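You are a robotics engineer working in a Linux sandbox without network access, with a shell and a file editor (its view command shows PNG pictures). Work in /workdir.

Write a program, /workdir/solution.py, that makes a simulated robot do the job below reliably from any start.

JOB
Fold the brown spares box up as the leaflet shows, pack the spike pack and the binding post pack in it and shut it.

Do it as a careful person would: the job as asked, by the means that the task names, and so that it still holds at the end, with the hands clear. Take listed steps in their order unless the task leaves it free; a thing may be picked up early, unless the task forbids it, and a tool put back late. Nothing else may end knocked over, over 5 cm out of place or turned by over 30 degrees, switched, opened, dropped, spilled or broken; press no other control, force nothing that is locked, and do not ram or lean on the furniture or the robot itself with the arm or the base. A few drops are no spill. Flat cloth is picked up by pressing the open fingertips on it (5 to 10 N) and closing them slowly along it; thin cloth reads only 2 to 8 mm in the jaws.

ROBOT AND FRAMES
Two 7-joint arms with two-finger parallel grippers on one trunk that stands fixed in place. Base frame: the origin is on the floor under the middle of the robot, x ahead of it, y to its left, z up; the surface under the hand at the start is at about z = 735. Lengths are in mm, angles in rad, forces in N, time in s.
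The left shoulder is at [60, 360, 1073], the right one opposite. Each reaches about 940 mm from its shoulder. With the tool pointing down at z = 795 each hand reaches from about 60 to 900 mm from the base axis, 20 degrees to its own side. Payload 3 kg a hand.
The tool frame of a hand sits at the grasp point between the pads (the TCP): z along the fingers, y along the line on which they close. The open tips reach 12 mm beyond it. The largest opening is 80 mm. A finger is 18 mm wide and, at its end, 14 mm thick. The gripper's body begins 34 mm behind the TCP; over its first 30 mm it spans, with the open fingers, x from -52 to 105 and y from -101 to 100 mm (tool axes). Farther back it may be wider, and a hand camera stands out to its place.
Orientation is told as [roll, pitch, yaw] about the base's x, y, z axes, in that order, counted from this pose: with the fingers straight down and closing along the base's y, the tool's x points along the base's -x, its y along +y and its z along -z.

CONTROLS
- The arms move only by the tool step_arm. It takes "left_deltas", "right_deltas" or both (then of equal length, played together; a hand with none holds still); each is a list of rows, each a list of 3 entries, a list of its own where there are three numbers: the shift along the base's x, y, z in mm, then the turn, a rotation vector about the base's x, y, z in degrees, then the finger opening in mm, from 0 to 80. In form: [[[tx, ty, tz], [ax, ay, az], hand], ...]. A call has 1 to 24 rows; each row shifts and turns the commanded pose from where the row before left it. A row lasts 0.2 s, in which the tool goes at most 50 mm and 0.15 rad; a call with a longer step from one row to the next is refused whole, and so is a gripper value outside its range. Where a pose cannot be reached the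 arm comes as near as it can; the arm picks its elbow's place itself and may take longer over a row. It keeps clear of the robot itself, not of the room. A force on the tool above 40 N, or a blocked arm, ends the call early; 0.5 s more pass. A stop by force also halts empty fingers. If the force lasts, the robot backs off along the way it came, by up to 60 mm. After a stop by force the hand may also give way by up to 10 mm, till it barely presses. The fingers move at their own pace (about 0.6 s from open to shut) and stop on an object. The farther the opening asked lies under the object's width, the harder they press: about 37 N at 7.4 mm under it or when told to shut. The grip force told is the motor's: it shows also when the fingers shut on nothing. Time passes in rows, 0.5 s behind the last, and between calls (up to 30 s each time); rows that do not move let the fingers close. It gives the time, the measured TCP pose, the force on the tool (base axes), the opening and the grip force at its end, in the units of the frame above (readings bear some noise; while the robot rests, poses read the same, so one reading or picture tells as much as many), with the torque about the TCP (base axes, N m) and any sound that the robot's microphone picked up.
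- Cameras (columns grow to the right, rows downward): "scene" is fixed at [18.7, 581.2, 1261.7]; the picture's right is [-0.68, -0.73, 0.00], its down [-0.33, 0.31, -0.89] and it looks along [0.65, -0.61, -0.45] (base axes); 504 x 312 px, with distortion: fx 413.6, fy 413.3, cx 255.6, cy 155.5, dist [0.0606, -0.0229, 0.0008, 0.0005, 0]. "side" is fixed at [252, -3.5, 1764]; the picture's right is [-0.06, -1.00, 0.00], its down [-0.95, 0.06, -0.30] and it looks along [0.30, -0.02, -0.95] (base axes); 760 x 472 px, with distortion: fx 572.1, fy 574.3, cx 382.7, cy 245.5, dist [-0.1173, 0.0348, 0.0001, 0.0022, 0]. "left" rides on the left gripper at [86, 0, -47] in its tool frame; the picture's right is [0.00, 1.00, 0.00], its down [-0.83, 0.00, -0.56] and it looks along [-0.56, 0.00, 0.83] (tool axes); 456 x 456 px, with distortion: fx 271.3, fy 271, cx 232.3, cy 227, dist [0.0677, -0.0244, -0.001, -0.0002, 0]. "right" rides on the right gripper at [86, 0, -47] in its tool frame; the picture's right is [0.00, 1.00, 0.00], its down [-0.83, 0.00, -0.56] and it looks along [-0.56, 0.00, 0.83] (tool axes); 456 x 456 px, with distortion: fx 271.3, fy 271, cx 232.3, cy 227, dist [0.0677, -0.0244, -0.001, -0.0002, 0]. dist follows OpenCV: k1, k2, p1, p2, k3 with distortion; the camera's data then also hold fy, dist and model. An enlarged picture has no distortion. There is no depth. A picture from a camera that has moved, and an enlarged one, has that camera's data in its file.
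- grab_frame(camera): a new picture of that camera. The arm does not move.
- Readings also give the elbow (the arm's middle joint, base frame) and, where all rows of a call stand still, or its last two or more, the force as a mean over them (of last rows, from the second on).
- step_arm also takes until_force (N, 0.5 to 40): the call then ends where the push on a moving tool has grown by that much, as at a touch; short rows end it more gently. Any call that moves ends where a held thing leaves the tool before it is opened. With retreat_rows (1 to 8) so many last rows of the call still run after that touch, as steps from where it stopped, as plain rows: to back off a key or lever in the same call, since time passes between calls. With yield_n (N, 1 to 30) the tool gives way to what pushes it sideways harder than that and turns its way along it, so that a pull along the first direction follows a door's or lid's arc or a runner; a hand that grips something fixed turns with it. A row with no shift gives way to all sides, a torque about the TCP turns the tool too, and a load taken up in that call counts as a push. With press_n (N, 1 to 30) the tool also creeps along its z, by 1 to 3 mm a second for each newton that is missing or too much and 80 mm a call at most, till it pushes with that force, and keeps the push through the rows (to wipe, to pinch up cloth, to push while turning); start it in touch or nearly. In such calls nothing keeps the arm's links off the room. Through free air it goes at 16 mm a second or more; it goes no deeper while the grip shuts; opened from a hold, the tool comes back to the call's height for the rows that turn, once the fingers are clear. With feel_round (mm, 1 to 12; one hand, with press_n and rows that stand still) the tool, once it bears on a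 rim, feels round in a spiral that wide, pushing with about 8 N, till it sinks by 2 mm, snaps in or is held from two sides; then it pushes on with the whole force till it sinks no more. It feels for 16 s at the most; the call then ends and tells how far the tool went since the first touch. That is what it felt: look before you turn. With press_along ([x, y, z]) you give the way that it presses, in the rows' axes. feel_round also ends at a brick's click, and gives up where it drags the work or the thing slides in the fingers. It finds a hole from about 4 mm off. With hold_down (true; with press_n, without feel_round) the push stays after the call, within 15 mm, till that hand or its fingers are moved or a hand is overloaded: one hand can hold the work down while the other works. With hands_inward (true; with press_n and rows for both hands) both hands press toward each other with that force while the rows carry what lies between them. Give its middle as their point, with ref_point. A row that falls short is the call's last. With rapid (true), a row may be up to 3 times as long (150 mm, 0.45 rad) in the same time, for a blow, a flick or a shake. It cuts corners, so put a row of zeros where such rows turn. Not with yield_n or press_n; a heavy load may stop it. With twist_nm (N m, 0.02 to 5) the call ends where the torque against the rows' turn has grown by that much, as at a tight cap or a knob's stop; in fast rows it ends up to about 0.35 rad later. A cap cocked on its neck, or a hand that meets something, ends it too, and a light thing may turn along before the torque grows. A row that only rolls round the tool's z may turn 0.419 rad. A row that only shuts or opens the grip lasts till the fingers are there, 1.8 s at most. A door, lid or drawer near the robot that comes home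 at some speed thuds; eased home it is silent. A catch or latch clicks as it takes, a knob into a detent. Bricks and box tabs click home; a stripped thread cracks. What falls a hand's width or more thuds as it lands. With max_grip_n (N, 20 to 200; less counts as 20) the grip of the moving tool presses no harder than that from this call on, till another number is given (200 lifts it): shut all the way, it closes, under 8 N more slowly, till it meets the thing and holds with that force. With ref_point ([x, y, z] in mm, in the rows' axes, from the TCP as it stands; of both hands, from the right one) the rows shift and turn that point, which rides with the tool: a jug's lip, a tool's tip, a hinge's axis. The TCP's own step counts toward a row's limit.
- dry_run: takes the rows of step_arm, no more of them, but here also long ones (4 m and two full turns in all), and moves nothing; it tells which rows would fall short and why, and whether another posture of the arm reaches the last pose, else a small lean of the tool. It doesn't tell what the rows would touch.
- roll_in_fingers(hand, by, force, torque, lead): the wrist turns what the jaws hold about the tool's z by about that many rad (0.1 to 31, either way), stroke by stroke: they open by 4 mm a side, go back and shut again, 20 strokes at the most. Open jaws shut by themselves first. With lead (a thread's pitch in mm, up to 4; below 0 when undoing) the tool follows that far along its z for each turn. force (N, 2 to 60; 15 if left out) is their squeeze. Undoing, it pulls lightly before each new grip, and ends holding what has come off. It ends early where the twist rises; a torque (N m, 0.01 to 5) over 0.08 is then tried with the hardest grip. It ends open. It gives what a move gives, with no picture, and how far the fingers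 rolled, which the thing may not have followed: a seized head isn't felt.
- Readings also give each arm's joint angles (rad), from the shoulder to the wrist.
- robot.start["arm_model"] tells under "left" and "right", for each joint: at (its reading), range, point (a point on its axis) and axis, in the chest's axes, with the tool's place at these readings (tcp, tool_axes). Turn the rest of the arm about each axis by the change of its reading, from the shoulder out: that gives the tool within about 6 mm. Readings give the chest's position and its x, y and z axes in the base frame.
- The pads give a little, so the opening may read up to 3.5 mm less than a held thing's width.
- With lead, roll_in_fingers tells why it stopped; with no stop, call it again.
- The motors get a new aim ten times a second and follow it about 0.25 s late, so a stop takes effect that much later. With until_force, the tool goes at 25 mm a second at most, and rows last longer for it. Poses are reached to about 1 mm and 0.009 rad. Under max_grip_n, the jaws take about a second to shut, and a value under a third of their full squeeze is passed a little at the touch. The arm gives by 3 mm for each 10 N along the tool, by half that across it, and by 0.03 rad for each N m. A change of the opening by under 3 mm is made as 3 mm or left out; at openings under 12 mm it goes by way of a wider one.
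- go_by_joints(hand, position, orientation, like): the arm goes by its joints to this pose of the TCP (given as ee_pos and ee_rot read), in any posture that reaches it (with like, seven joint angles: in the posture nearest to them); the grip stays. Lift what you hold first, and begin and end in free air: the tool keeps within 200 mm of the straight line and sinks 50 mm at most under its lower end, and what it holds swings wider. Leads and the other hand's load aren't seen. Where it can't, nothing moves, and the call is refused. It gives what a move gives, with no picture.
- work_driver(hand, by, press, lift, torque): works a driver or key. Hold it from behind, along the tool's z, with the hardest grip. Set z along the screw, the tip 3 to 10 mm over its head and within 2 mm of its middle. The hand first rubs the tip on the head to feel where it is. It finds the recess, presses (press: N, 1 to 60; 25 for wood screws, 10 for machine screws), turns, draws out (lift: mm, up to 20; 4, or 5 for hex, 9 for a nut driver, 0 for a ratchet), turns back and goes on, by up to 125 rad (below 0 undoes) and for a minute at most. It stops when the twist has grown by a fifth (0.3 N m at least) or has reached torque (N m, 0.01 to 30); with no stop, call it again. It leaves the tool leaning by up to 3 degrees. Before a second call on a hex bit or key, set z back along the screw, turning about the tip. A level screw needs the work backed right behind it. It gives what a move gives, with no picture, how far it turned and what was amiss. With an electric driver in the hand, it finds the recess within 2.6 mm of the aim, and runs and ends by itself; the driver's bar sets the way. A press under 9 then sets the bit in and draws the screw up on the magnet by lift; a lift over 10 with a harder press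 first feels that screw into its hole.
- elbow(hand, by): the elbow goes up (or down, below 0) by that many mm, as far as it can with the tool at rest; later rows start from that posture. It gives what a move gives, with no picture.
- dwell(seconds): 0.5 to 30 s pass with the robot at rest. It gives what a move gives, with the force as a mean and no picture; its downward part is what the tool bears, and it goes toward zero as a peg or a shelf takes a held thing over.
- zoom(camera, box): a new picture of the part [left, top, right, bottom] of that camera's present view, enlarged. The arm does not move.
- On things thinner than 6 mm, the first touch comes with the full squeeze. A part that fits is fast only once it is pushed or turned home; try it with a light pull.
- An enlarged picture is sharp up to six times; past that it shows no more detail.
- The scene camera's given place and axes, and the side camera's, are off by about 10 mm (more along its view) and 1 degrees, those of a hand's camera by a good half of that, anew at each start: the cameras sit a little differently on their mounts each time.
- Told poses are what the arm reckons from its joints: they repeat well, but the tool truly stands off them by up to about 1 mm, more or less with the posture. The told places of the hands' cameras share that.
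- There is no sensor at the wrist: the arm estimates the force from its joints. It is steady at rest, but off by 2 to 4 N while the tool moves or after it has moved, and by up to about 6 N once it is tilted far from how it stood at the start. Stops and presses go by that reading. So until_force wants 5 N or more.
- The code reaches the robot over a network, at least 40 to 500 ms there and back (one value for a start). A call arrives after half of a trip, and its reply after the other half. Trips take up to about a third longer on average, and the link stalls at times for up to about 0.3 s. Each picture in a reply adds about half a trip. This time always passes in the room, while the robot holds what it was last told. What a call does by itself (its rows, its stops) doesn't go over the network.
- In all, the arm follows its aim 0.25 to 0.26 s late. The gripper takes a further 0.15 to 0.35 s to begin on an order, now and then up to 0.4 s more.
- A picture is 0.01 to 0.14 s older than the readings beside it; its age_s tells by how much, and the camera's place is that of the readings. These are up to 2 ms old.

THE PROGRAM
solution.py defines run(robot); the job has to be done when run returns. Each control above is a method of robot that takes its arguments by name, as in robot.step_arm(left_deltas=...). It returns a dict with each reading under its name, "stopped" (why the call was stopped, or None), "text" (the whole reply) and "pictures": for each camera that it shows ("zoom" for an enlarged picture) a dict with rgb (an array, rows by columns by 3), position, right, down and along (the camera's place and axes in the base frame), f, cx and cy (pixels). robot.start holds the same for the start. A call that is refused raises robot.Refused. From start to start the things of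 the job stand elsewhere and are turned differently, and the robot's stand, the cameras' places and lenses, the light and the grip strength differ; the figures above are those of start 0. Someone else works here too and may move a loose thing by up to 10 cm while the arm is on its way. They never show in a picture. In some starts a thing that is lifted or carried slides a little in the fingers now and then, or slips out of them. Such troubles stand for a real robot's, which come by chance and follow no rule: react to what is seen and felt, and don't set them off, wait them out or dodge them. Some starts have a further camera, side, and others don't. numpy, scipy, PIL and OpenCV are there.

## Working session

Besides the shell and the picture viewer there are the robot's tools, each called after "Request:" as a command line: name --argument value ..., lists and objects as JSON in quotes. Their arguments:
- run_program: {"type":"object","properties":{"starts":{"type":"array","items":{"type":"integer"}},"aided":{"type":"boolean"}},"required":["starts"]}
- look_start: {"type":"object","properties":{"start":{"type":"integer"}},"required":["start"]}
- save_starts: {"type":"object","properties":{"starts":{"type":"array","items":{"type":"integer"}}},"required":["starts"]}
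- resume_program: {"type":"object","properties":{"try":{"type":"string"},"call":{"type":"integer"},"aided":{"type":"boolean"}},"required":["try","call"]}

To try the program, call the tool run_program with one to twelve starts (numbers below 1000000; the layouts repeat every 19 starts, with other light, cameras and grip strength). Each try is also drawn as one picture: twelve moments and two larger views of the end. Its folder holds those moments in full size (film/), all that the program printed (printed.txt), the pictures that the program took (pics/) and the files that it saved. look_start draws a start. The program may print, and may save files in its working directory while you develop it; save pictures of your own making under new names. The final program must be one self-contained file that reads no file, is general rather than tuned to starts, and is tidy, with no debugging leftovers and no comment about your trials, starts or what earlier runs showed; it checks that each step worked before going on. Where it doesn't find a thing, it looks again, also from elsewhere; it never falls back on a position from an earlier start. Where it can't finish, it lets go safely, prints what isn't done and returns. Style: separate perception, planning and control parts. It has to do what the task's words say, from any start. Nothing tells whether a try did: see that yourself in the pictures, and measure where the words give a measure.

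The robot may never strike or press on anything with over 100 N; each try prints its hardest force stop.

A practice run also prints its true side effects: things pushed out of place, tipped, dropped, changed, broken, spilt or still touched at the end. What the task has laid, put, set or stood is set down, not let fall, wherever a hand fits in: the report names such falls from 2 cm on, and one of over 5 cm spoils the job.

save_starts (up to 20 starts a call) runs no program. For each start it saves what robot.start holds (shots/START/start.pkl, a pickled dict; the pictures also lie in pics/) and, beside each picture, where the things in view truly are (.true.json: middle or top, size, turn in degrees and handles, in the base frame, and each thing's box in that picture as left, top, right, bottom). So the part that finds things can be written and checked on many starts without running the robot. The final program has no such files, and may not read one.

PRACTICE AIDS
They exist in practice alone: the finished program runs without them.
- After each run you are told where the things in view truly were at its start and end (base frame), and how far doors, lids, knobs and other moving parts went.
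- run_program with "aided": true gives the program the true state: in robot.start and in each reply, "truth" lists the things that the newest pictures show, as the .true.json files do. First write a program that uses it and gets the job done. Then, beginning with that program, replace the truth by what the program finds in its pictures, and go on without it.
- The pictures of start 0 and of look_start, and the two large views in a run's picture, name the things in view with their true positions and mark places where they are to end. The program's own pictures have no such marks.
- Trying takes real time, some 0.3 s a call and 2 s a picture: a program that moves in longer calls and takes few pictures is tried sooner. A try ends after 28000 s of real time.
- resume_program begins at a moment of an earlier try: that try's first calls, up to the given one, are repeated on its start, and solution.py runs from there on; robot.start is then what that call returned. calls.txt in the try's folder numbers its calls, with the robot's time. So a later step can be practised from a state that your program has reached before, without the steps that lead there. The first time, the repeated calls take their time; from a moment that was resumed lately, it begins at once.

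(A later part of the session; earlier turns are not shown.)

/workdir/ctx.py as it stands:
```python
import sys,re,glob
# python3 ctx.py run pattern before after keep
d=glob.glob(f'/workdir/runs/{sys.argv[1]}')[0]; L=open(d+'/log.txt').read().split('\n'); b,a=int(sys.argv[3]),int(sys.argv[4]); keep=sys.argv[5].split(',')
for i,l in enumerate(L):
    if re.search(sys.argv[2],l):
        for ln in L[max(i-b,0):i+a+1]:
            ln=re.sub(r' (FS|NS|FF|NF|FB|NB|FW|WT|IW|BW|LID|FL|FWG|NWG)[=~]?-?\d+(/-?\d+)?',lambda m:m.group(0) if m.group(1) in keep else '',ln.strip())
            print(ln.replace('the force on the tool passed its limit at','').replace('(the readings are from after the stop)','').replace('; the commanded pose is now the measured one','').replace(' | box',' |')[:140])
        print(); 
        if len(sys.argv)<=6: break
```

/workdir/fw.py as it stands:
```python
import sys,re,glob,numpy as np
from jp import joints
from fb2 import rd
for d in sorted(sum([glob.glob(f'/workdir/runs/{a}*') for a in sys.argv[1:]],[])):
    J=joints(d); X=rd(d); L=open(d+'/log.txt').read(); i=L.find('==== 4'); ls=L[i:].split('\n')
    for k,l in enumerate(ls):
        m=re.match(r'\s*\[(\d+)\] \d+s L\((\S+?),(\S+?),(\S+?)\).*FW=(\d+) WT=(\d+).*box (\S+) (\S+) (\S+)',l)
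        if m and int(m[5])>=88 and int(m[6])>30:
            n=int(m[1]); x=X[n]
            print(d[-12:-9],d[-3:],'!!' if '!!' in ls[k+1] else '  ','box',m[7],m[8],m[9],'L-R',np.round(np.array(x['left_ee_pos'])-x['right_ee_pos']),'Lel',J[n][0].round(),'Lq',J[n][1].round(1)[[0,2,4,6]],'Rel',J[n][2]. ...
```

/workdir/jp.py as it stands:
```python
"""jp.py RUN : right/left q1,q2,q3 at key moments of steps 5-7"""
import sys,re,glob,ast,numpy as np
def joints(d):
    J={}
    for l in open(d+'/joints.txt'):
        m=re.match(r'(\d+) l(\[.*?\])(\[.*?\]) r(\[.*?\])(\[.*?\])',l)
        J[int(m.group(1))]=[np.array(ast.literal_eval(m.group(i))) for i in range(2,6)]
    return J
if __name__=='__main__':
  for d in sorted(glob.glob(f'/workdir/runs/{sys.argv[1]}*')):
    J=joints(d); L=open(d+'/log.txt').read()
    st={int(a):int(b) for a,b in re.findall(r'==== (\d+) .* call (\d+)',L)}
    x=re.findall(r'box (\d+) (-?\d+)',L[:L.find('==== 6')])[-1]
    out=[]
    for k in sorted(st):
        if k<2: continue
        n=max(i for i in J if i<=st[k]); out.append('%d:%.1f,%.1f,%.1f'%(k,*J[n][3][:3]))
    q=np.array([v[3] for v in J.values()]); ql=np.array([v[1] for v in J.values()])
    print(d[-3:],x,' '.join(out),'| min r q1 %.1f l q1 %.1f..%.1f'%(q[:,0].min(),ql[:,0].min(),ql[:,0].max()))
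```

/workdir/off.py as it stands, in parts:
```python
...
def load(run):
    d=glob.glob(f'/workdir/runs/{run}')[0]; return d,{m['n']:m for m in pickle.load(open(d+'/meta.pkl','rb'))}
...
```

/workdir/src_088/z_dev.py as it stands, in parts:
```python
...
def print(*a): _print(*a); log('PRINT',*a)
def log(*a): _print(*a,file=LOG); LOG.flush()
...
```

Request:
run_program --starts '[408,405,403,407]' --aided true

```text
start 408: the program ran to its end; ended at 1088 s after 452 calls; force stops 1, the hardest at 40 N; side effects: none; picture: runs/090_start408/film.png
truly, at the start (base frame, mm): brown spares box middle [495.0, -193.0, 736.0], turned -169.0 degrees; spike pack middle [636.0, 62.0, 746.0], turned -97.0 degrees; brown spares box inside top [496.0, -195.0, 738.0], turned -169.0 degrees; binding post pack middle [552.0, 175.0, 746.0], turned 32.0 degrees; brown spares box back wall middle [516.0, -304.0, 736.0], turned to -0.0 degrees (shut 90.0, open 0.0); brown spares box left side middle [611.0, -172.0, 736.0], turned to 0.0 degrees (shut 90.0, open 0.0); brown spares box left back ear middle [631.0, -282.0, 736.0], turned to 0.0 degrees (shut 90.0, open 0.0); brown spares box right side middle [380.0, -215.0, 736.0], turned to 0.0 degrees (shut 90.0, open 0.0); brown spares box right back ear middle [401.0, -325.0, 736.0], turned to 0.0 degrees (shut 90.0, open 0.0); brown spares box lid middle [536.0, -409.0, 736.0], turned to 0.0 degrees (shut 90.0, open 0.0); brown spares box front wall middle [475.0, -83.0, 736.0], turned to -0.0 degrees (shut 90.0, open 0.0); brown spares box left lid wing middle [641.0, -393.0, 736.0], turned to 0.0 degrees (shut 90.0, open 0.0); brown spares box wall top middle [470.0, -55.0, 736.0], turned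 to -0.0 degrees (shut 90.0, open 0.0); brown spares box left front ear middle [590.0, -61.0, 736.0], turned to -0.0 degrees (shut 90.0, open 0.0); leaflet middle [861.0, 0.0, 868.0], turned 90.0 degrees; brown spares box right lid wing middle [431.0, -432.0, 736.0], turned to 0.0 degrees (shut 90.0, open 0.0)
truly, at the end (base frame, mm): brown spares box middle [542.0, -89.0, 736.0], turned 179.0 degrees; spike pack middle [574.0, -72.0, 749.0], turned -92.0 degrees; brown spares box inside top [542.0, -91.0, 738.0], turned 179.0 degrees; binding post pack middle [509.0, -122.0, 749.0], turned 89.0 degrees; brown spares box right front ear middle [482.0, -4.0, 762.0], turned to 89.6 degrees (shut 90.0, open 0.0); brown spares box wall top middle [544.0, -6.0, 788.0], turned to 86.8 degrees (shut 90.0, open 0.0); brown spares box right side middle [451.0, -87.0, 762.0], turned to 89.7 degrees (shut 90.0, open 0.0); brown spares box right lid wing middle [457.0, -92.0, 764.0], turned to 95.0 degrees (shut 90.0, open 0.0); brown spares box front wall middle [545.0, -2.0, 762.0], turned to 89.4 degrees (shut 90.0, open 0.0); brown spares box inner wall middle [544.0, -10.0, 763.0], turned to 92.4 degrees (shut 90.0, open 0.0); brown spares box lid flap middle [544.0, -14.0, 760.0], turned to 85.1 degrees (shut 90.0, open 0.0); brown spares box lid middle [542.0, -96.0, 784.0], turned to 94.6 degrees (shut 90.0, open 0.0); brown spares box left front ear middle [607.0, -7.0, 762.0], turned to 89.6 degrees (shut 90.0, open 0.0); brown spares box back wall middle [540.0, -177.0, 762.0], turned to 87.7 degrees (shut 90.0, open 0.0); brown spares box left lid wing middle [627.0, -96.0, 764.0], turned to 96.8 degrees (shut 90.0, open 0.0); brown spares box left side middle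 [634.0, -92.0, 762.0], turned to 90.1 degrees (shut 90.0, open 0.0)
truly, parts that move: brown spares box back wall turns from 90 (shut) to 0 (open) degrees: -0 at the start, -1.1 to 91.3 on the way, 87.7 at the end; brown spares box left side turns from 90 (shut) to 0 (open) degrees: 0 at the start, 0 to 159.8 on the way, 90.1 at the end; brown spares box left back ear turns from 90 (shut) to 0 (open) degrees: 0 at the start, -69.6 to 151 on the way, 89.5 at the end; brown spares box right side turns from 90 (shut) to 0 (open) degrees: 0 at the start, 0 to 158.8 on the way, 89.7 at the end; brown spares box right back ear turns from 90 (shut) to 0 (open) degrees: 0 at the start, -66.5 to 149.8 on the way, 89.5 at the end; brown spares box lid turns from 90 (shut) to 0 (open) degrees: 0 at the start, -1.2 to 94.6 on the way, 94.6 at the end; brown spares box front wall turns from 90 (shut) to 0 (open) degrees: -0 at the start, -0.1 to 90.6 on the way, 89.4 at the end; brown spares box left lid wing turns from 90 (shut) to 0 (open) degrees: 0 at the start, 0 to 165.6 on the way, 96.8 at the end
laying out: the spike pack is not in the fingers
packing the binding post pack: the binding post pack is not in the fingers
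shutting the lid: stopped in row 13 (left hand): the force on the tool passed its limit at 40 N (the readings are from after the stop); the commanded pose is now the measured one
DONE 1084.6

start 405: the program ran to its end; ended at 910 s after 436 calls; force stops 1, the hardest at 40 N; side effects: none; picture: runs/090_start405/film.png
truly, at the start (base frame, mm): brown spares box middle [590.0, -136.0, 736.0], turned 179.0 degrees; spike pack middle [610.0, 122.0, 746.0], turned -73.0 degrees; brown spares box inside top [590.0, -137.0, 738.0], turned 179.0 degrees; binding post pack middle [762.0, 206.0, 746.0], turned 168.0 degrees; brown spares box back wall middle [588.0, -248.0, 736.0], turned to -0.0 degrees (shut 90.0, open 0.0); brown spares box inner wall middle [592.0, 34.0, 736.0], turned to -0.0 degrees (shut 90.0, open 0.0); brown spares box right back ear middle [471.0, -246.0, 736.0], turned to 0.0 degrees (shut 90.0, open 0.0); brown spares box lid middle [586.0, -355.0, 736.0], turned to 0.0 degrees (shut 90.0, open 0.0); brown spares box right lid wing middle [479.0, -357.0, 736.0], turned to 0.0 degrees (shut 90.0, open 0.0); brown spares box wall top middle [592.0, 5.0, 736.0], turned to -0.0 degrees (shut 90.0, open 0.0); oak diffuser block middle [630.0, 445.0, 760.0], turned -85.0 degrees; brown spares box left back ear middle [705.0, -249.0, 736.0], turned to 0.0 degrees (shut 90.0, open 0.0); brown spares box right side middle [472.0, -134.0, 736.0], turned to -0.0 degrees (shut 90.0, open 0.0); brown spares box front wall middle [591.0, -23.0, 736.0], turned to -0.0 degrees (shut 90.0, open 0.0); brown spares box left lid wing middle [693.0, -360.0, 736.0], turned to 0.0 degrees (shut 90.0, open 0.0); brown spares box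 right front ear middle [474.0, -21.0, 736.0], turned to -0.0 degrees (shut 90.0, open 0.0)
truly, at the end (base frame, mm): brown spares box middle [583.0, -60.0, 736.0], turned 179.0 degrees; spike pack middle [616.0, -40.0, 749.0], turned -91.0 degrees; brown spares box inside top [583.0, -62.0, 738.0], turned 179.0 degrees; binding post pack middle [552.0, -91.0, 749.0], turned 89.0 degrees; brown spares box right front ear middle [522.0, 24.0, 762.0], turned to 89.6 degrees (shut 90.0, open 0.0); brown spares box wall top middle [584.0, 23.0, 788.0], turned to 84.6 degrees (shut 90.0, open 0.0); brown spares box right side middle [491.0, -59.0, 762.0], turned to 89.7 degrees (shut 90.0, open 0.0); brown spares box right lid wing middle [498.0, -63.0, 764.0], turned to 95.0 degrees (shut 90.0, open 0.0); brown spares box front wall middle [584.0, 27.0, 762.0], turned to 89.5 degrees (shut 90.0, open 0.0); brown spares box inner wall middle [584.0, 19.0, 763.0], turned to 94.5 degrees (shut 90.0, open 0.0); brown spares box lid flap middle [584.0, 15.0, 760.0], turned to 85.2 degrees (shut 90.0, open 0.0); brown spares box lid middle [583.0, -67.0, 784.0], turned to 94.6 degrees (shut 90.0, open 0.0); brown spares box left front ear middle [647.0, 22.0, 762.0], turned to 89.6 degrees (shut 90.0, open 0.0); brown spares box right back ear middle [518.0, -143.0, 762.0], turned to 89.5 degrees (shut 90.0, open 0.0); brown spares box back wall middle [581.0, -148.0, 762.0], turned to 87.7 degrees (shut 90.0, open 0.0); brown spares box left lid wing middle [668.0, -66.0, 764.0], turned to 96.3 degrees (shut 90.0, open 0.0)
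truly, parts that move: brown spares box back wall turns from 90 (shut) to 0 (open) degrees: -0 at the start, -0.5 to 91.3 on the way, 87.7 at the end; brown spares box inner wall turns from 90 (shut) to 0 (open) degrees: -0 at the start, -1.6 to 109 on the way, 94.5 at the end; brown spares box right back ear turns from 90 (shut) to 0 (open) degrees: 0 at the start, -73.2 to 151 on the way, 89.5 at the end; brown spares box lid turns from 90 (shut) to 0 (open) degrees: 0 at the start, -2 to 94.6 on the way, 94.6 at the end; brown spares box right lid wing turns from 90 (shut) to 0 (open) degrees: 0 at the start, 0 to 164.8 on the way, 95 at the end; brown spares box wall top turns from 90 (shut) to 0 (open) degrees: -0 at the start, -0.4 to 97.5 on the way, 84.6 at the end; brown spares box left back ear turns from 90 (shut) to 0 (open) degrees: 0 at the start, -54.1 to 151.2 on the way, 89.5 at the end; brown spares box right side turns from 90 (shut) to 0 (open) degrees: -0 at the start, -0.1 to 160.8 on the way, 89.7 at the end
folding the flap: stopped in row 1 (left hand): the force on the tool passed its limit at 40 N (the readings are from after the stop); the commanded pose is now the measured one
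DONE 907.5

start 403: the program ran to its end; ended at 1000 s after 436 calls; force stops 1, the hardest at 40 N; side effects: none; picture: runs/090_start403/film.png
truly, at the start (base frame, mm): brown spares box middle [514.0, -275.0, 736.0], turned 151.0 degrees; spike pack middle [533.0, 135.0, 746.0], turned -153.0 degrees; brown spares box inside top [513.0, -277.0, 738.0], turned 151.0 degrees; binding post pack middle [560.0, 38.0, 746.0], turned 142.0 degrees; brown spares box back wall middle [459.0, -374.0, 736.0], turned to -0.0 degrees (shut 90.0, open 0.0); brown spares box right back ear middle [357.0, -317.0, 736.0], turned to 0.0 degrees (shut 90.0, open 0.0); brown spares box left back ear middle [562.0, -430.0, 736.0], turned to 0.0 degrees (shut 90.0, open 0.0); brown spares box lid middle [408.0, -467.0, 736.0], turned to 0.0 degrees (shut 90.0, open 0.0); brown spares box right side middle [411.0, -219.0, 736.0], turned to 0.0 degrees (shut 90.0, open 0.0); brown spares box left side middle [616.0, -332.0, 736.0], turned to 0.0 degrees (shut 90.0, open 0.0); brown spares box right lid wing middle [313.0, -419.0, 736.0], turned to 0.0 degrees (shut 90.0, open 0.0); brown spares box left lid wing middle [500.0, -522.0, 736.0], turned to 0.0 degrees (shut 90.0, open 0.0); cherry diffuser block middle [605.0, 345.0, 775.0], turned -86.0 degrees; oak diffuser block middle [480.0, 345.0, 760.0], turned -85.0 degrees; brown spares box front wall middle [568.0, -177.0, 736.0], turned to -0.0 degrees (shut 90.0, open 0.0); brown spares box right front ear middle [466.0, -120.0, 736.0], turned to -0.0 degrees (shut 90.0, open 0.0)
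truly, at the end (base frame, mm): brown spares box middle [504.0, -118.0, 736.0], turned 178.0 degrees; spike pack middle [536.0, -99.0, 749.0], turned 88.0 degrees; brown spares box inside top [504.0, -119.0, 738.0], turned 178.0 degrees; binding post pack middle [472.0, -151.0, 749.0], turned 89.0 degrees; brown spares box right front ear middle [445.0, -32.0, 762.0], turned to 89.6 degrees (shut 90.0, open 0.0); brown spares box wall top middle [507.0, -34.0, 788.0], turned to 88.0 degrees (shut 90.0, open 0.0); brown spares box right side middle [413.0, -114.0, 762.0], turned to 90.2 degrees (shut 90.0, open 0.0); brown spares box right lid wing middle [419.0, -119.0, 764.0], turned to 96.0 degrees (shut 90.0, open 0.0); brown spares box front wall middle [507.0, -31.0, 762.0], turned to 89.4 degrees (shut 90.0, open 0.0); brown spares box inner wall middle [507.0, -38.0, 763.0], turned to 91.2 degrees (shut 90.0, open 0.0); brown spares box lid flap middle [507.0, -43.0, 760.0], turned to 85.1 degrees (shut 90.0, open 0.0); brown spares box lid middle [504.0, -125.0, 784.0], turned to 94.6 degrees (shut 90.0, open 0.0); brown spares box left front ear middle [569.0, -36.0, 762.0], turned to 89.6 degrees (shut 90.0, open 0.0); brown spares box right back ear middle [438.0, -199.0, 762.0], turned to 89.5 degrees (shut 90.0, open 0.0); brown spares box back wall middle [501.0, -205.0, 762.0], turned to 87.7 degrees (shut 90.0, open 0.0); brown spares box left lid wing middle [589.0, -125.0, 764.0], turned to 94.7 degrees (shut 90.0, open 0.0)
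truly, parts that move: brown spares box back wall turns from 90 (shut) to 0 (open) degrees: -0 at the start, -1.2 to 91.2 on the way, 87.7 at the end; brown spares box right back ear turns from 90 (shut) to 0 (open) degrees: 0 at the start, -74.4 to 149.9 on the way, 89.5 at the end; brown spares box left back ear turns from 90 (shut) to 0 (open) degrees: 0 at the start, -61.2 to 149.2 on the way, 89.5 at the end; brown spares box lid turns from 90 (shut) to 0 (open) degrees: 0 at the start, -1.3 to 94.6 on the way, 94.6 at the end; brown spares box right side turns from 90 (shut) to 0 (open) degrees: 0 at the start, 0 to 161.1 on the way, 90.2 at the end; brown spares box left side turns from 90 (shut) to 0 (open) degrees: 0 at the start, 0 to 157.4 on the way, 90.3 at the end; brown spares box right lid wing turns from 90 (shut) to 0 (open) degrees: 0 at the start, 0 to 167 on the way, 96 at the end; brown spares box left lid wing turns from 90 (shut) to 0 (open) degrees: 0 at the start, 0 to 162.6 on the way, 94.7 at the end
shutting the lid: stopped in row 12 (left hand): the force on the tool passed its limit at 40 N (the readings are from after the stop); the commanded pose is now the measured one
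DONE 997.2

start 407: the program ran to its end; ended at 896 s after 398 calls; force stops 0; side effects: none; picture: runs/090_start407/film.png
truly, at the start (base frame, mm): brown spares box middle [570.0, -54.0, 736.0], turned -169.0 degrees; spike pack middle [701.0, 182.0, 746.0], turned -140.0 degrees; brown spares box inside top [570.0, -56.0, 738.0], turned -169.0 degrees; binding post pack middle [613.0, 308.0, 746.0], turned -113.0 degrees; brown spares box back wall middle [591.0, -164.0, 736.0], turned to -0.0 degrees (shut 90.0, open 0.0); brown spares box right back ear middle [475.0, -185.0, 736.0], turned to 0.0 degrees (shut 90.0, open 0.0); oak diffuser block middle [580.0, 495.0, 760.0], turned -85.0 degrees; brown spares box right side middle [455.0, -75.0, 736.0], turned to 0.0 degrees (shut 90.0, open 0.0); cherry diffuser block middle [705.0, 495.0, 775.0], turned -86.0 degrees; brown spares box lid middle [610.0, -269.0, 736.0], turned to 0.0 degrees (shut 90.0, open 0.0); brown spares box right lid wing middle [506.0, -292.0, 736.0], turned to 0.0 degrees (shut 90.0, open 0.0); brown spares box left back ear middle [705.0, -142.0, 736.0], turned to 0.0 degrees (shut 90.0, open 0.0); oak diffuser block middle [580.0, 575.0, 780.0], turned -90.0 degrees; brown spares box left side middle [685.0, -32.0, 736.0], turned to 0.0 degrees (shut 90.0, open 0.0); brown spares box front wall middle [549.0, 57.0, 736.0], turned to -0.0 degrees (shut 90.0, open 0.0); brown spares box right front ear middle [434.0, 35.0, 736.0], turned to -0.0 degrees (shut 90.0, open 0.0)
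truly, at the end (base frame, mm): brown spares box middle [588.0, -35.0, 736.0], turned 179.0 degrees; spike pack middle [621.0, -15.0, 749.0], turned 88.0 degrees; brown spares box inside top [588.0, -36.0, 738.0], turned 179.0 degrees; binding post pack middle [556.0, -65.0, 749.0], turned -91.0 degrees; brown spares box right front ear middle [528.0, 50.0, 762.0], turned to 89.6 degrees (shut 90.0, open 0.0); brown spares box wall top middle [590.0, 49.0, 788.0], turned to 86.1 degrees (shut 90.0, open 0.0); brown spares box right side middle [496.0, -32.0, 762.0], turned to 89.7 degrees (shut 90.0, open 0.0); brown spares box right lid wing middle [502.0, -37.0, 764.0], turned to 92.6 degrees (shut 90.0, open 0.0); brown spares box front wall middle [590.0, 52.0, 762.0], turned to 89.4 degrees (shut 90.0, open 0.0); brown spares box inner wall middle [590.0, 45.0, 763.0], turned to 93.1 degrees (shut 90.0, open 0.0); brown spares box lid flap middle [590.0, 41.0, 760.0], turned to 85.1 degrees (shut 90.0, open 0.0); brown spares box lid middle [588.0, -42.0, 784.0], turned to 94.6 degrees (shut 90.0, open 0.0); brown spares box left front ear middle [652.0, 47.0, 762.0], turned to 89.6 degrees (shut 90.0, open 0.0); brown spares box right back ear middle [523.0, -116.0, 762.0], turned to 89.5 degrees (shut 90.0, open 0.0); brown spares box back wall middle [585.0, -122.0, 762.0], turned to 87.7 degrees (shut 90.0, open 0.0); brown spares box left lid wing middle [674.0, -41.0, 764.0], turned to 92.6 degrees (shut 90.0, open 0.0)
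truly, parts that move: brown spares box back wall turns from 90 (shut) to 0 (open) degrees: -0 at the start, -0.5 to 91.3 on the way, 87.7 at the end; brown spares box right back ear turns from 90 (shut) to 0 (open) degrees: 0 at the start, -70.3 to 149.2 on the way, 89.5 at the end; brown spares box right side turns from 90 (shut) to 0 (open) degrees: 0 at the start, 0 to 159.9 on the way, 89.7 at the end; brown spares box lid turns from 90 (shut) to 0 (open) degrees: 0 at the start, -1.2 to 94.6 on the way, 94.6 at the end; brown spares box right lid wing turns from 90 (shut) to 0 (open) degrees: 0 at the start, 0 to 162.2 on the way, 92.6 at the end; brown spares box left back ear turns from 90 (shut) to 0 (open) degrees: 0 at the start, -47.3 to 150.3 on the way, 89.5 at the end; brown spares box left side turns from 90 (shut) to 0 (open) degrees: 0 at the start, 0 to 153.3 on the way, 89.8 at the end; brown spares box front wall turns from 90 (shut) to 0 (open) degrees: -0 at the start, -0.1 to 90.6 on the way, 89.4 at the end
DONE 892.4
```

```bash
cd /workdir; python3 ctx.py 090_start408 "PRINT shutting" 10 3 BW,LID,FL; python3 ctx.py 090_start403 "PRINT shutting" 10 3 BW,LID,FL;  python3 ctx.py 088_start269 "PRINT shutting" 8 2 BW,LID,FL; python3 ctx.py 090_start405 "PRINT folding the flap" 18 3 BW,LID,FL; python3 fw.py 090
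```

```text
[402] end of step at 541 -107 -0.1 err -0.9 0.8 0.0 q  BW38/38 LID1/-1 FL52/53
==== 9 shut the lid call 402
[403] 984s L(-1,84,129.5) F-1,0,1 w40 g0 | BW=38 FL=53 | 542 -107 -0.1
[404] LOOK l at 541 -106 -0.0 err -1.0 1.0 0.1 q 1.00 BW38/38 LID1/-1 FL52/53
[405] 987s L(-1,85,65.1) F-0,-1,1 w40 g0 | BW=38 FL=53 | 542 -107 -0.1
[406] 989s L(-1,86,54.3) F1,0,6 w40 g0 | BW=38 FL=53 | 542 -108 -0.2
[407] 992s R(43,-314,75.7) F0,0,0 w72 g0 | BW~38 FL=53 | 542 -107 -0.2
[408] 998s R(43,-155,190.1) F-2,-1,3 w72 g0 | BW~38 LID=4 FL=53 | 542 -107 -0.2
[409] 1001s R(43,-69,170.8) F0,-0,-0 w72 g0 | BW~38 LID=14 FL=53 | 542 -106 -0.5
!! stopped in row 13 (left hand):  40 N 
PRINT shutting the lid: stopped in row 13 (left hand):  40 N 
[410] 1003s L(0,83,55.7) F-1,1,6 w64 g0 | BW~38 LID=14 FL=53 | 541 -104 0.2
[411] 1005s L(1,82,90.6) F1,-1,1 w64 g0 | BW~38 LID=14 FL=53 | 541 -104 -0.0
[412] 1006s L(1,82,111.8) F0,0,1 w64 g0 | BW~38 LID=14 FL=53 | 541 -104 -0.0

[386] end of step at 505 -129 0.2 err -1.4 0.7 0.1 q  BW37/36 LID-1/-1 FL59/61
==== 9 shut the lid call 386
[387] 904s L(-1,84,129.7) F-0,-2,1 w40 g0 | BW=36 FL=61 | 506 -130 0.1
[388] LOOK l at 505 -129 0.2 err -0.9 0.8 0.1 q 1.00 BW37/36 LID-1/-1 FL59/61
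[389] 907s L(-1,85,65.0) F-0,-2,0 w40 g0 | BW=36 FL=61 | 506 -130 0.1
[390] 909s L(-1,85,54.3) F-2,-0,7 w40 g0 | BW=36 FL=61 | 506 -130 0.1
[391] 912s R(42,-314,76.7) F1,-4,2 w72 g0 | BW~36 FL=61 | 506 -130 0.2
[392] 917s R(43,-154,190.0) F1,-4,5 w72 g0 | BW~36 LID=4 FL=61 | 506 -130 0.0
[393] 920s R(43,-72,172.2) F1,-3,1 w72 g0 | BW~36 LID=13 FL=61 | 506 -129 0.0
!! stopped in row 12 (left hand):  40 N 
PRINT shutting the lid: stopped in row 12 (left hand):  40 N 
[394] 923s L(-1,85,54.8) F-1,-1,-0 w64 g0 | BW~36 LID=13 FL=61 | 506 -129 0.2
[395] 924s L(-1,84,91.3) F-1,-2,-2 w64 g0 | BW~36 LID=12 FL=61 | 506 -128 0.0
[396] 925s L(-1,82,111.8) F-0,-2,-2 w64 g0 | BW~36 LID=12 FL=61 | 506 -126 -0.2

[336] 773s L(-0,84,130.5) F1,-2,1 w62 g0 | BW=37 FL=53 | 541 -108 -0.1
[337] LOOK l at 540 -107 -0.2 err -0.4 0.9 -0.1 q 1.00 BW34/37 LID3/-1 FL53/53
[338] 775s L(-1,84,64.6) F0,-0,0 w40 g0 | BW=37 FL=53 | 541 -108 -0.1
[339] 777s L(0,85,54.8) F-3,-1,9 w40 g0 | BW=37 FL=53 | 541 -108 -0.1
[340] 780s R(43,-314,77.5) F2,2,-1 w72 g0 | BW~37 FL=53 | 541 -107 -0.2
[341] 786s R(42,-155,189.5) F1,-0,3 w72 g0 | BW~37 LID=4 FL=53 | 541 -107 -0.2
[342] 790s R(40,-42,146.4) F1,2,2 w72 g0 | BW~37 LID=32 FL=53 | 541 -107 -0.2
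!! stopped in row 15 (left hand):  40 N 
PRINT shutting the lid: stopped in row 15 (left hand):  40 N 
[343] 792s L(1,85,54.9) F-1,-1,1 w64 g0 | BW~37 LID=32 FL=53 | 541 -107 -0.2
[344] 794s L(1,85,91.0) F1,-1,-1 w64 g0 | BW=90 LID=32 FL=53 | 541 -107 -0.2

[245] 515s R(1,-44,169.5) F2,1,1 w9 g28 | BW=67 LID=2 | 581 -79 0.2 z84 hz1.5
[246] 517s R(1,-100,171.9) F0,-0,3 w9 g28 | BW=88 | 581 -77 0.5 z87 hz-0.5
[247] 522s L(1,-122,253.3) F-0,0,-0 w80 g0 | BW=88 | 581 -76 0.7 z87 hz-0.5
[248] 523s L(0,-123,189.8) F-1,1,2 w80 g0 | BW=88 | 581 -76 0.7 z87 hz-0.5
[249] 526s L(-0,-123,182.7) F-1,-3,28 w80 g0 | BW=89 | 581 -76 0.7 z87 hz-0.5
[250] 528s R(-1,-101,171.8) F3,-1,-2 w33 g0 | BW=89 | 583 -76 0.0 z87 hz-0.5
[251] 530s R(-1,-182,171.7) F1,1,0 w33 g0 | BW=89 | 583 -76 0.0 z87 hz-0.5
[252] 534s R(0,-316,130.9) F-1,0,1 w57 g0 | BW=89 | 582 -75 0.2 z87 hz-0.5
[253] LOOK r at 582 -75 0.4 err -0.3 -0.1 0.2 q 0.93 0.92 BW90/89 FL1/0 TILT90
[253] end of step at 582 -75 0.4 err -0.3 -0.1 0.2 q  BW90/89 FL1/0 TILT90
==== 6 fold the flap and the wings call 253
[254] 535s R(-0,-321,99.6) F0,-0,0 w57 g0 | BW=89 | 582 -75 0.3 z87 hz-0.5
[255] LOOK r at 582 -75 0.3 err 0.0 -0.4 0.1 q 0.89 BW90/89 FL1/0 TILT90
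[256] 537s R(1,-321,8.5) F-1,1,1 w57 g0 | BW=89 | 582 -75 0.3 z87 hz-0.5
[257] 538s R(1,-315,2.3) F0,-2,2 w57 g0 | BW=89 | 582 -75 0.1 z87 hz-0.5
[258] 540s R(1,-315,1.8) F2,-10,16 w57 g0 | BW=89 | 582 -75 0.1 z87 hz-0.5
[259] 541s R(0,-317,2.0) F-0,-2,4 w51 g0 | BW=90 | 581 -72 0.3 z87 hz-0.5
!! stopped in row 1 (left hand):  40 N 
PRINT folding the flap: stopped in row 1 (left hand):  40 N 
[260] 543s R(1,-317,109.0) F-0,-1,-0 w51 g0 | BW=90 | 581 -72 0.3 z87 hz-0.5
[261] 544s R(2,-318,110.6) F-1,-1,-0 w51 g0 | BW=90 | 581 -72 0.3 z87 hz-0.5
[262] 546s L(1,-126,182.4) F-1,2,5 w80 g0 | BW=90 | 581 -72 0.3 z87 hz-0.5

090 403    box 514 -240 -5.7 L-R [141.  68.  40.] Lel [ 313.  166. 1145.] Lq [ 0.5  0.6 -0.6  1.1] Rel [ 231. -431.] Rq [ 0.5  0.  -2. ]
090 405    box 594 -140 -1.2 L-R [138.  75.  39.] Lel [ 306.  174. 1180.] Lq [ 0.6  0.1 -0.1  0.8] Rel [ 274. -381.] Rq [ 0.3  0.2 -1.7]
090 407    box 599 -63 -6.6 L-R [137.  72.  40.] Lel [ 312.  222. 1229.] Lq [ 0.4  0.2 -0.2  0.7] Rel [ 284. -328.] Rq [ 0.3  0.1 -1.5]
090 408    box 548 -196 0.7 L-R [135.  78.  38.] Lel [ 364.  240. 1070.] Lq [ 0.1  1.4 -1.4  1.3] Rel [ 245. -361.] Rq [ 0.8  0.2 -2.2]
```

```bash
cd /workdir && sed -n 215,260p runs/089_start408/calls.txt | tr '\n' ';'; ls runs/089_start408/pics | head -80 | tr '\n' ' '; cat runs/089_start408/pics/$(ls runs/089_start408/pics | grep json | tail -1)
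```

```text
215 536.6 s step_arm;216 539.0 s step_arm;217 540.2 s step_arm;218 542.8 s step_arm;219 544.4 s step_arm;220 545.6 s step_arm;221 548.2 s step_arm;222 549.4 s step_arm;223 552.8 s step_arm;224 553.4 s grab_frame;225 554.0 s grab_frame;226 556.9 s step_arm;227 557.4 s grab_frame;228 559.4 s step_arm;229 560.9 s step_arm;230 563.7 s step_arm;231 566.2 s step_arm;232 568.0 s step_arm;233 571.5 s step_arm;234 571.9 s grab_frame;235 574.0 s step_arm;236 579.8 s step_arm;237 582.4 s step_arm;238 584.6 s step_arm;239 586.0 s step_arm;240 588.3 s step_arm;241 589.5 s step_arm;242 590.7 s step_arm;243 593.3 s step_arm;244 595.0 s step_arm;245 596.1 s step_arm;246 598.7 s step_arm;247 599.9 s step_arm;248 601.1 s step_arm;249 604.5 s step_arm;250 605.0 s grab_frame;251 605.6 s grab_frame;252 608.6 s step_arm;253 609.0 s grab_frame;254 611.1 s step_arm;255 612.5 s step_arm;256 615.1 s step_arm;257 617.7 s step_arm;258 619.5 s step_arm;259 622.8 s step_arm;260 623.3 s grab_frame;000_left.json 000_left.png 000_right.json 000_right.png 000_scene.json 000_scene.png 000_side.json 000_side.png 002_left.json 002_left.png 003_right.json 003_right.png 006_left.json 006_left.png 007_right.json 007_right.png 009_left.json 009_left.png 011_right.json 011_right.png 013_left.json 013_left.png 014_right.json 014_right.png 017_left.json 017_left.png 019_left.json 019_left.png 023_left.json 023_left.png 026_left.json 026_left.png 028_left.json 028_left.png 031_left.json 031_left.png 046_left.json 046_left.png 047_right.json 047_right.png 050_left.json 050_left.png 051_right.json 051_right.png 065_left.json 065_left.png 066_right.json 066_right.png 068_left.json 068_left.png 069_right.json 069_right.png 081_left.json 081_left.png 082_right.json 082_right.png 084_left.json 084_left.png 089_right.json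 089_right.png 101_right.json 101_right.png 115_right.json 115_right.png 118_right.json 118_right.png 129_right.json 129_right.png 143_right.json 143_right.png 145_right.json 145_right.png 158_right.json 158_right.png 160_right.json 160_right.png 173_right.json 173_right.png 175_right.json 175_right.png {"position": [549.4, -507.8, 982.8], "right": [-0.9999, -0.0119, 0.0048], "down": [-0.007, 0.826, 0.5637], "along": [-0.0106, 0.5637, -0.826], "f": 271.3, "cx": 232.3, "cy": 227.0, "fy": 271.0, "dist": [0.0677, -0.0244, -0.001, -0.0002, 0], "model": "radial", "age_s": 0.022}
```

```bash
cd /workdir && grep -n "====" runs/090_start408/log.txt; python3 - <<'E'
import re,numpy as np
from jp import joints
d='runs/090_start408'; J=joints(d)
L={int(m[1]):l for l in open(d+'/log.txt') if (m:=re.match(r'\s*\[(\d+)\] \d+s',l))}
last=None
for n in sorted(J):
    if n>260: break
    e=J[n][0]
    if last is None or np.linalg.norm(e-last)>18:
        print(n,e.round(),J[n][1].round(1),'R',J[n][2].round(),L.get(n,'').strip()[6:45]); last=e
E
```

```text
1:==== 0 find the blank call 0
13:==== 1 lay the blank square call 12
65:==== 2 fold the sides up call 60
115:==== 3 fold the ears in call 108
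176:==== 4 roll the front wall over and lock its tabs call 167
246:==== 5 fold the back wall up call 234
271:==== 6 fold the flap and the wings call 257
344:==== 7 set the tray on its floor call 328
365:==== 8 pack the two packs call 347
429:==== 9 shut the lid call 402
1 [  17.  365. 1397.] [ 0.3 -0.4  0.1  2.6  0.1  0.9  0.4] R [ 1.000e+00 -3.600e+02  1.394e+03]  L(-2,390,270.4) F-1,-1,-0 w80 g0 R(-78
4 [ 180.  251. 1356.] [ 0.6  0.3  0.4  2.3 -0.2  0.6  1.2] R [ 120. -370. 1394.]  L(-94,148,130.5) F-1,0,-1 w80 g0 R(-63
7 [ 170.  276. 1369.] [ 0.3  0.2  0.6  2.  -0.1  0.9 -0.4] R [ 183. -354. 1376.] s L(-43,118,250.4) F1,0,0 w80 g0 R(-3,-
10 [ 223.  253. 1335.] [ 0.4  0.4  0.5  2.1 -0.3  0.7 -0.3] R [ 142. -370. 1389.] 6s L(-42,127,129.5) F0,-0,1 w80 g0 R(-3
13 [ 302.  305. 1285.] [ 0.1  0.6  0.4  1.8 -0.4  0.8 -1. ] R [ 142. -370. 1389.] 2s L(183,224,110.8) F-0,-1,0 w69 g0 |  
15 [ 322.  297. 1257.] [ 0.1  0.7  0.4  1.8 -0.4  0.7 -1. ] R [ 142. -370. 1389.] 4s L(184,225,54.2) F-1,-1,0 w69 g0 |  |
18 [ 339.  290. 1228.] [ 0.1  0.8  0.3  1.8 -0.4  0.6 -1. ] R [ 142. -370. 1389.] 9s L(185,225,6.8) F-2,-1,0 w69 g0 |  | 
20 [ 326.  296. 1251.] [ 0.1  0.8  0.4  1.8 -0.4  0.7 -1. ] R [ 142. -370. 1389.] 4s L(184,226,44.9) F-1,-0,-1 w44 g20 | 
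21 [ 315.  276. 1260.] [ 0.2  0.7  0.2  1.8 -0.2  0.6 -0.3] R [ 142. -370. 1389.] 6s L(186,234,44.2) F-1,-1,-0 w35 g0 |  
22 [ 301.  253. 1266.] [ 0.4  0.7  0.1  1.8 -0.1  0.6  0.5] R [ 142. -370. 1389.] 9s L(187,244,44.0) F-0,-0,0 w0 g13 R(-3
24 [ 284.  261. 1289.] [ 0.4  0.6  0.1  1.9 -0.   0.7  0.5] R [ 142. -370. 1389.] 3s L(187,243,89.4) F-0,2,-0 w24 g0 |  |
27 [ 206.  262. 1348.] [ 0.4  0.3  0.4  2.1 -0.2  0.8 -0.5] R [ 143. -369. 1389.] 9s L(-2,141,170.2) F0,1,0 w80 g0 R(-1,-
30 [ 295.  291. 1289.] [ 0.2  0.6  0.3  1.8 -0.3  0.8 -1. ] R [ 143. -369. 1389.] 4s L(184,225,110.7) F-1,-1,-0 w69 g0 | 
32 [ 310.  274. 1265.] [ 0.3  0.7  0.2  1.8 -0.2  0.7 -0.7] R [ 143. -369. 1389.] 6s L(185,231,54.8) F-1,1,0 w69 g0 |  | 
35 [ 326.  266. 1237.] [ 0.3  0.8  0.2  1.8 -0.3  0.6 -0.7] R [ 143. -369. 1389.] 0s L(184,230,6.2) F-0,-0,0 w69 g0 |  | 
37 [ 314.  273. 1260.] [ 0.3  0.7  0.2  1.8 -0.2  0.6 -0.7] R [ 143. -369. 1389.] 5s L(184,230,44.1) F-0,-0,-2 w44 g20 | 
38 [ 295.  240. 1265.] [ 0.5  0.7 -0.   1.8  0.   0.6  0.4] R [ 143. -369. 1389.] 8s L(187,243,43.6) F-1,-1,-1 w44 g20 | 
40 [ 308.  233. 1243.] [ 0.5  0.8 -0.   1.8  0.   0.6  0.4] R [ 143. -369. 1389.] 2s L(187,243,6.3) F-1,2,3 w44 g20 |  | 
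42 [ 272.  252. 1297.] [ 0.5  0.6 -0.   1.9  0.   0.7  0.4] R [ 143. -369. 1389.] 6s L(186,244,104.8) F-0,-1,-0 w54 g0 | 
44 [ 200.  255. 1349.] [ 0.5  0.3  0.3  2.1 -0.1  0.8 -0.5] R [ 143. -369. 1389.] 0s L(-1,141,170.9) F0,-1,1 w80 g0 R(-1,
50 [ 245.  218. 1301.] [ 0.6  0.5  0.2  2.2 -0.3  0.4 -0.4] R [ 254. -339. 1335.] 8s L(-36,161,29.8) F-0,-0,0 w40 g0 R(-0
52 [ 256.  207. 1285.] [ 0.6  0.6  0.2  2.2 -0.3  0.4 -0.3] R [ 275. -338. 1318.] 1s L(-36,162,3.1) F-1,2,9 w40 g0 R(-1,-
53 [ 273.  215. 1273.] [ 0.5  0.7  0.2  2.1 -0.3  0.4 -0.5] R [ 279. -335. 1314.] 6s L(-24,163,3.1) F-5,-1,10 w40 g0 R(0,
54 [ 294.  224. 1256.] [ 0.5  0.7  0.2  2.  -0.3  0.5 -0.7] R [ 284. -332. 1309.] 02s L(-11,163,3.2) F-5,-1,11 w40 g1 R(0
55 [ 273.  240. 1289.] [ 0.4  0.6  0.3  2.  -0.3  0.6 -0.7] R [ 243. -337. 1342.] 04s L(-10,164,59.5) F-1,0,0 w40 g0 R(1,
56 [ 253.  253. 1314.] [ 0.4  0.5  0.3  2.  -0.2  0.7 -0.8] R [ 243. -337. 1342.] 05s L(-10,164,110.4) F-0,-0,-0 w40 g0 |
63 [ 297.  235. 1260.] [ 0.4  0.7  0.3  2.  -0.2  0.4 -0.7] R [ 147. -370. 1388.] 14s L(-1,163,11.9) F1,0,0 w70 g0 |  | b
140 [ 267.  259. 1304.] [ 0.3  0.5  0.3  2.  -0.2  0.5 -0.8] R [ 287. -369. 1308.] 338s L(-1,164,89.8) F-0,-0,-1 w80 g0 | 
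142 [ 311.  222. 1230.] [ 0.4  0.8  0.3  1.4 -0.2  0.9 -0.8] R [ 287. -369. 1308.] 341s L(109,118,110.9) F-1,1,0 w64 g0 | 
144 [ 329.  208. 1179.] [ 0.5  1.   0.2  1.4 -0.3  0.8 -0.7] R [ 287. -369. 1308.] 344s L(108,116,16.7) F-1,1,-0 w64 g0 | 
145 [ 302.  194. 1216.] [ 0.5  0.9  0.2  1.6 -0.3  0.7 -0.6] R [ 287. -369. 1308.] 348s L(29,91,17.5) F-1,2,-0 w48 g0 | FS
146 [ 325.  223. 1206.] [ 0.4  0.9  0.2  1.5 -0.3  0.7 -0.8] R [ 287. -369. 1308.] 351s L(97,151,17.3) F-0,-0,0 w48 g0 | F
147 [ 317.  180. 1162.] [ 0.6  1.   0.2  1.3 -0.3  0.9 -0.7] R [ 287. -369. 1308.] 355s L(81,61,17.3) F-1,2,1 w48 g1 | FS=
151 [ 306.  214. 1230.] [ 0.5  0.8  0.2  1.5 -0.2  0.8 -0.7] R [ 287. -369. 1308.] 371s L(81,108,80.2) F-0,1,0 w48 g0 | FS
153 [ 238.  253. 1325.] [ 0.4  0.4  0.3  1.9 -0.2  0.8 -0.7] R [ 287. -369. 1308.] 375s L(-0,140,169.7) F-0,0,0 w80 g0 | F
155 [ 219.  234. 1329.] [ 0.5  0.4  0.3  2.1 -0.2  0.6 -0.5] R [ 287. -369. 1308.] 378s L(-111,117,110.4) F1,0,-0 w64 g0 |
157 [ 257.  201. 1280.] [ 0.6  0.6  0.3  2.1 -0.3  0.5 -0.4] R [ 287. -369. 1308.] 380s L(-111,116,16.5) F-1,0,1 w64 g0 | 
158 [ 286.  197. 1243.] [ 0.6  0.8  0.3  1.8 -0.3  0.6 -0.5] R [ 287. -369. 1308.] 385s L(-30,93,18.0) F1,3,1 w48 g0 | FS~
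159 [ 258.  217. 1290.] [ 0.5  0.6  0.2  2.2 -0.3  0.4 -0.4] R [ 287. -369. 1308.] 388s L(-98,151,17.7) F0,-0,0 w48 g0 | F
160 [ 269.  179. 1247.] [ 0.6  0.8  0.3  1.8 -0.3  0.6 -0.4] R [ 287. -369. 1308.] 392s L(-82,62,17.6) F-0,0,1 w48 g0 | FS
164 [ 243.  219. 1304.] [ 0.6  0.5  0.3  2.  -0.3  0.6 -0.5] R [ 287. -369. 1308.] 408s L(-82,108,79.9) F-1,-0,0 w48 g0 | 
165 [ 232.  228. 1317.] [ 0.5  0.5  0.3  2.  -0.2  0.7 -0.5] R [ 287. -369. 1308.] 409s L(-82,108,109.8) F0,-0,-0 w48 g0 |
166 [ 237.  253. 1325.] [ 0.4  0.4  0.3  1.9 -0.2  0.8 -0.7] R [ 287. -369. 1307.] 411s L(-1,141,171.5) F-0,0,0 w80 g0 | F
178 [ 230.  230. 1320.] [ 0.6  0.5  0.   2.  -0.   0.7  0.8] R [ 244. -360. 1343.] 433s L(-1,171,119.2) F-0,0,1 w66 g0 | F
180 [ 273.  200. 1262.] [ 0.6  0.7  0.1  2.  -0.   0.5  0.7] R [ 244. -360. 1343.] 436s L(-2,166,8.9) F-0,-0,0 w66 g0 | FS
184 [ 252.  148. 1230.] [ 0.9  0.8 -0.1  1.7 -0.2  1.   1. ] R [ 244. -360. 1342.] 450s L(-1,156,18.2) F-1,9,14 w62 g6 | F
187 [ 268.  205. 1271.] [0.6 0.7 0.1 2.  0.  0.5 0.7] R [ 244. -360. 1343.] 456s L(-2,167,21.8) F-0,0,0 w71 g0 | FS
188 [ 275.  195. 1255.] [0.6 0.7 0.1 1.9 0.  0.5 0.7] R [ 244. -360. 1342.] 458s L(-2,157,3.0) F-1,1,-0 w72 g0 | FS
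189 [ 280.  246. 1285.] [0.4 0.6 0.4 2.  0.2 0.3 0.5] R [ 245. -361. 1342.] 464s L(1,110,88.8) F1,1,0 w69 g1 | FS=8
190 [ 330.  214. 1183.] [ 0.3  1.   0.6  1.3 -0.6  1.   1.1] R [ 245. -361. 1342.] 470s L(38,44,86.2) F-1,1,2 w69 g0 | FS=
191 [ 364.  240. 1070.] [ 0.1  1.5  1.4  1.1 -1.4  1.4  1.3] R [ 245. -361. 1342.] 474s L(44,19,65.5) F-1,-0,5 w69 g0 | FS
193 [ 385.  345. 1102.] [-0.2  1.4  1.3  1.5 -1.4  1.3  1.4] R [ 245. -361. 1342.] 484s L(43,111,73.8) F-0,0,0 w69 g0 | FS
194 [ 371.  433. 1140.] [-0.5  1.3  1.4  1.9 -1.4  1.4  1.4] R [ 245. -361. 1342.] 486s L(17,190,124.1) F-1,-1,0 w50 g0 | 
196 [ 377.  425. 1116.] [-0.5  1.4  1.3  1.8 -1.4  1.3  1.4] R [ 245. -361. 1342.] 489s L(24,187,71.9) F-0,-0,2 w50 g0 | F
197 [ 384.  325. 1096.] [-0.1  1.4  1.3  1.5 -1.4  1.3  1.4] R [ 245. -361. 1342.] 495s L(24,85,61.4) F-0,2,3 w49 g0 | FS=
200 [ 383.  310. 1085.] [-0.1  1.5  1.3  1.5 -1.4  1.3  1.4] R [ 245. -361. 1342.] 500s L(24,72,40.5) F1,-1,7 w34 g0 | FS=
212 [ 386.  334. 1078.] [-0.2  1.5  1.2  1.5 -1.4  1.1  1.4] R [ 245. -361. 1342.] 523s L(25,81,16.9) F2,4,0 w13 g19 | FS=
214 [ 381.  301. 1087.] [-0.1  1.4  1.2  1.4 -1.4  1.3  1.4] R [ 245. -361. 1342.] 528s L(24,81,14.5) F-1,-1,0 w17 g1 | FS
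216 [ 385.  334. 1080.] [-0.2  1.5  1.2  1.6 -1.4  1.1  1.4] R [ 245. -361. 1342.] 532s L(25,83,16.2) F-1,-1,-2 w10 g23 | 
218 [ 381.  304. 1088.] [-0.1  1.4  1.2  1.5 -1.4  1.3  1.4] R [ 245. -361. 1342.] 537s L(25,84,15.3) F1,2,1 w10 g21 | FS=
225 [ 381.  319. 1115.] [-0.1  1.4  1.3  1.5 -1.3  1.3  1.4] R [ 245. -361. 1342.] 551s L(25,83,76.0) F0,0,0 w33 g0 | FS=9
230 [ 379.  332. 1135.] [-0.2  1.3  1.3  1.6 -1.3  1.3  1.4] R [ 246. -361. 1342.] 562s L(2,82,109.6) F0,1,-0 w24 g0 | FS=
231 [ 376.  396. 1147.] [-0.4  1.3  1.5  1.8 -1.3  1.5 -0.2] R [ 246. -361. 1342.] 565s L(1,138,169.8) F-0,0,1 w80 g0 | FS
236 [-1.000e+00  6.680e+02  1.163e+03] [-2.   1.4  2.   2.5 -1.1  1.6  0.6] R [ 178. -347. 1377.] 576s L(-78,666,273.6) F-1,-1,1 w80 g0 |
237 [  -9.  399. 1390.] [ 0.1 -0.5 -0.4  2.6 -0.2  0.9 -0.1] R [ 178. -347. 1377.] 582s L(-77,666,272.7) F0,-0,-0 w80 g0 R
251 [ 202.  177. 1303.] [ 1.   0.5 -0.1  1.7  1.2  0.6 -1.6] R [ 163. -669. 1047.] 621s L(-1,-121,253.3) F1,-1,2 w80 g0 | 
252 [ 217.  160. 1278.] [ 0.9  0.6 -0.1  1.6  1.3  0.6 -1.7] R [ 163. -669. 1047.] 623s L(-0,-122,190.6) F0,-1,2 w80 g0 | 
```

```bash
cd /workdir && awk '$2>880' runs/089_start405/calls.txt | sed 's/step_arm/S/;s/grab_frame/GRAB/;s/ s / /' | tr '\n' ';'; echo; cat mont.py; ls runs/089_start405/pics | grep png | tail -42 | tr '\n' ' '
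```

```text
410 881.4 S;411 883.8 S;412 885.9 S;413 888.9 S;414 892.0 S;415 892.1 GRAB;416 895.3 S;417 895.5 GRAB;418 896.6 S;419 896.8 GRAB;420 898.8 S;421 900.6 S;422 900.8 GRAB;423 904.0 S;424 904.2 GRAB;425 906.1 S;426 906.3 GRAB;427 907.5 S;428 908.7 S;429 910.0 S;430 910.8 S;431 911.7 S;432 912.5 S;433 913.4 S;434 916.4 S;435 916.6 GRAB;436 917.8 S;437 920.9 S;438 921.0 GRAB;439 923.4 S;440 923.6 GRAB;441 924.8 S;442 924.9 GRAB;443 926.1 S;444 927.4 S;445 929.1 S;446 930.0 S;447 930.9 S;448 931.7 S;449 934.8 S;450 934.9 GRAB;451 936.2 S;452 939.4 S;453 939.6 GRAB;454 942.0 S;455 942.1 GRAB;456 943.3 S;457 943.5 GRAB;458 944.7 S;459 946.0 S;460 947.2 S;461 948.1 S;462 948.9 S;463 949.8 S;464 952.8 S;465 953.0 GRAB;466 954.5 S;467 957.5 S;468 957.6 GRAB;469 960.1 S;470 960.2 GRAB;471 961.4 S;472 961.5 GRAB;473 962.7 S;474 963.8 S;475 965.2 S;476 966.1 S;477 967.0 S;478 970.2 S;479 970.3 GRAB;480 971.7 S;481 974.8 S;482 974.9 GRAB;483 977.5 S;484 977.7 GRAB;485 978.9 S;486 979.0 GRAB;487 980.2 S;488 982.3 S;489 985.7 S;490 987.4 S;491 990.4 S;492 991.9 S;493 993.6 S;494 995.8 S;495 997.3 S;496 998.2 S;497 999.2 S;498 999.4 GRAB;499 1002.6 S;500 1002.8 GRAB;501 1004.1 S;502 1004.2 GRAB;503 1005.4 S;504 1007.3 S;505 1010.7 S;506 1012.4 S;507 1016.2 S;508 1017.7 S;509 1019.4 S;510 1021.0 S;511 1022.5 S;512 1023.3 S;513 1024.6 S;514 1024.7 GRAB;515 1026.7 S;516 1026.8 GRAB;517 1028.8 S;518 1030.5 S;519 1033.1 S;520 1038.6 S;521 1042.3 S;522 1044.5 S;523 1045.4 S;524 1046.6 S;525 1046.8 GRAB;526 1049.6 S;527 1052.8 S;528 1053.0 GRAB;529 1055.4 S;530 1057.0 S;531 1060.5 S;532 1061.8 S;533 1062.8 S;534 1064.1 S;535 1065.3 S;536 1066.4 S;537 1067.4 S;538 1068.7 S;539 1069.9 S;540 1071.2 S;541 1072.8 S;542 1075.9 S;543 1078.0 S;544 1078.2 GRAB;545 1080.2 S;546 1081.1 S;
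import sys
from PIL import Image, ImageDraw
def mont(files,out,cols=2,scale=1.0,label=True):
    ims=[Image.open(f).convert('RGB') for f in files]
    ims=[im.resize((int(im.width*scale),int(im.height*scale)),Image.LANCZOS) for im in ims]
    w=max(i.width for i in ims);h=max(i.height for i in ims)
    rows=(len(ims)+cols-1)//cols
    W=Image.new('RGB',(w*cols,h*rows))
    for i,im in enumerate(ims):
        if label: ImageDraw.Draw(im).text((3,3),files[i].split('/')[-1],fill=(255,255,0))
        W.paste(im,((i%cols)*w,(i//cols)*h))
    W.save(out)
if __name__=='__main__':
    mont(sys.argv[3:],'/workdir/v/m.png',int(sys.argv[1]),float(sys.argv[2]))
360_right.png 362_right.png 379_left.png 387_right.png 402_right.png 404_right.png 415_right.png 417_right.png 428_right.png 430_right.png 439_right.png 450_right.png 469_left.png 471_left.png 473_left.png 476_left.png 478_left.png 480_left.png 489_left.png 492_left.png 494_left.png 496_left.png 505_left.png 508_left.png 510_left.png 512_left.png 520_left.png 523_left.png 525_left.png 527_left.png 534_left.png 537_left.png 539_left.png 541_left.png 554_left.png 556_left.png 558_left.png 570_left.png 572_left.png 582_left.png 585_left.png 601_left.png 
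```

```bash
cd /workdir && P=runs/089_start405/pics; python3 mont.py 4 0.7 $P/469_left.png $P/471_left.png $P/473_left.png $P/476_left.png $P/478_left.png $P/480_left.png $P/489_left.png $P/492_left.png $P/496_left.png $P/512_left.png $P/541_left.png $P/554_left.png; for n in 469 473 476 480 496 512 541; do python3 -c "import json;d=json.load(open('$P/${n}_left.json'));print($n,d['position'],d['along'])"; done
```

```text
469 [380.3, 112.6, 904.0] [0.6089, -0.6057, -0.5123]
473 [527.9, 141.5, 850.2] [0.5636, -0.0019, -0.826]
476 [334.7, 190.9, 1054.9] [0.5663, -0.0032, -0.8242]
480 [583.7, 57.3, 850.9] [0.5636, -0.0023, -0.826]
496 [584.7, 58.9, 849.9] [0.5638, -0.0039, -0.8259]
512 [584.4, 57.8, 849.4] [0.5685, 0.001, -0.8227]
541 [584.6, 57.5, 850.1] [0.564, -0.0021, -0.8258]
```

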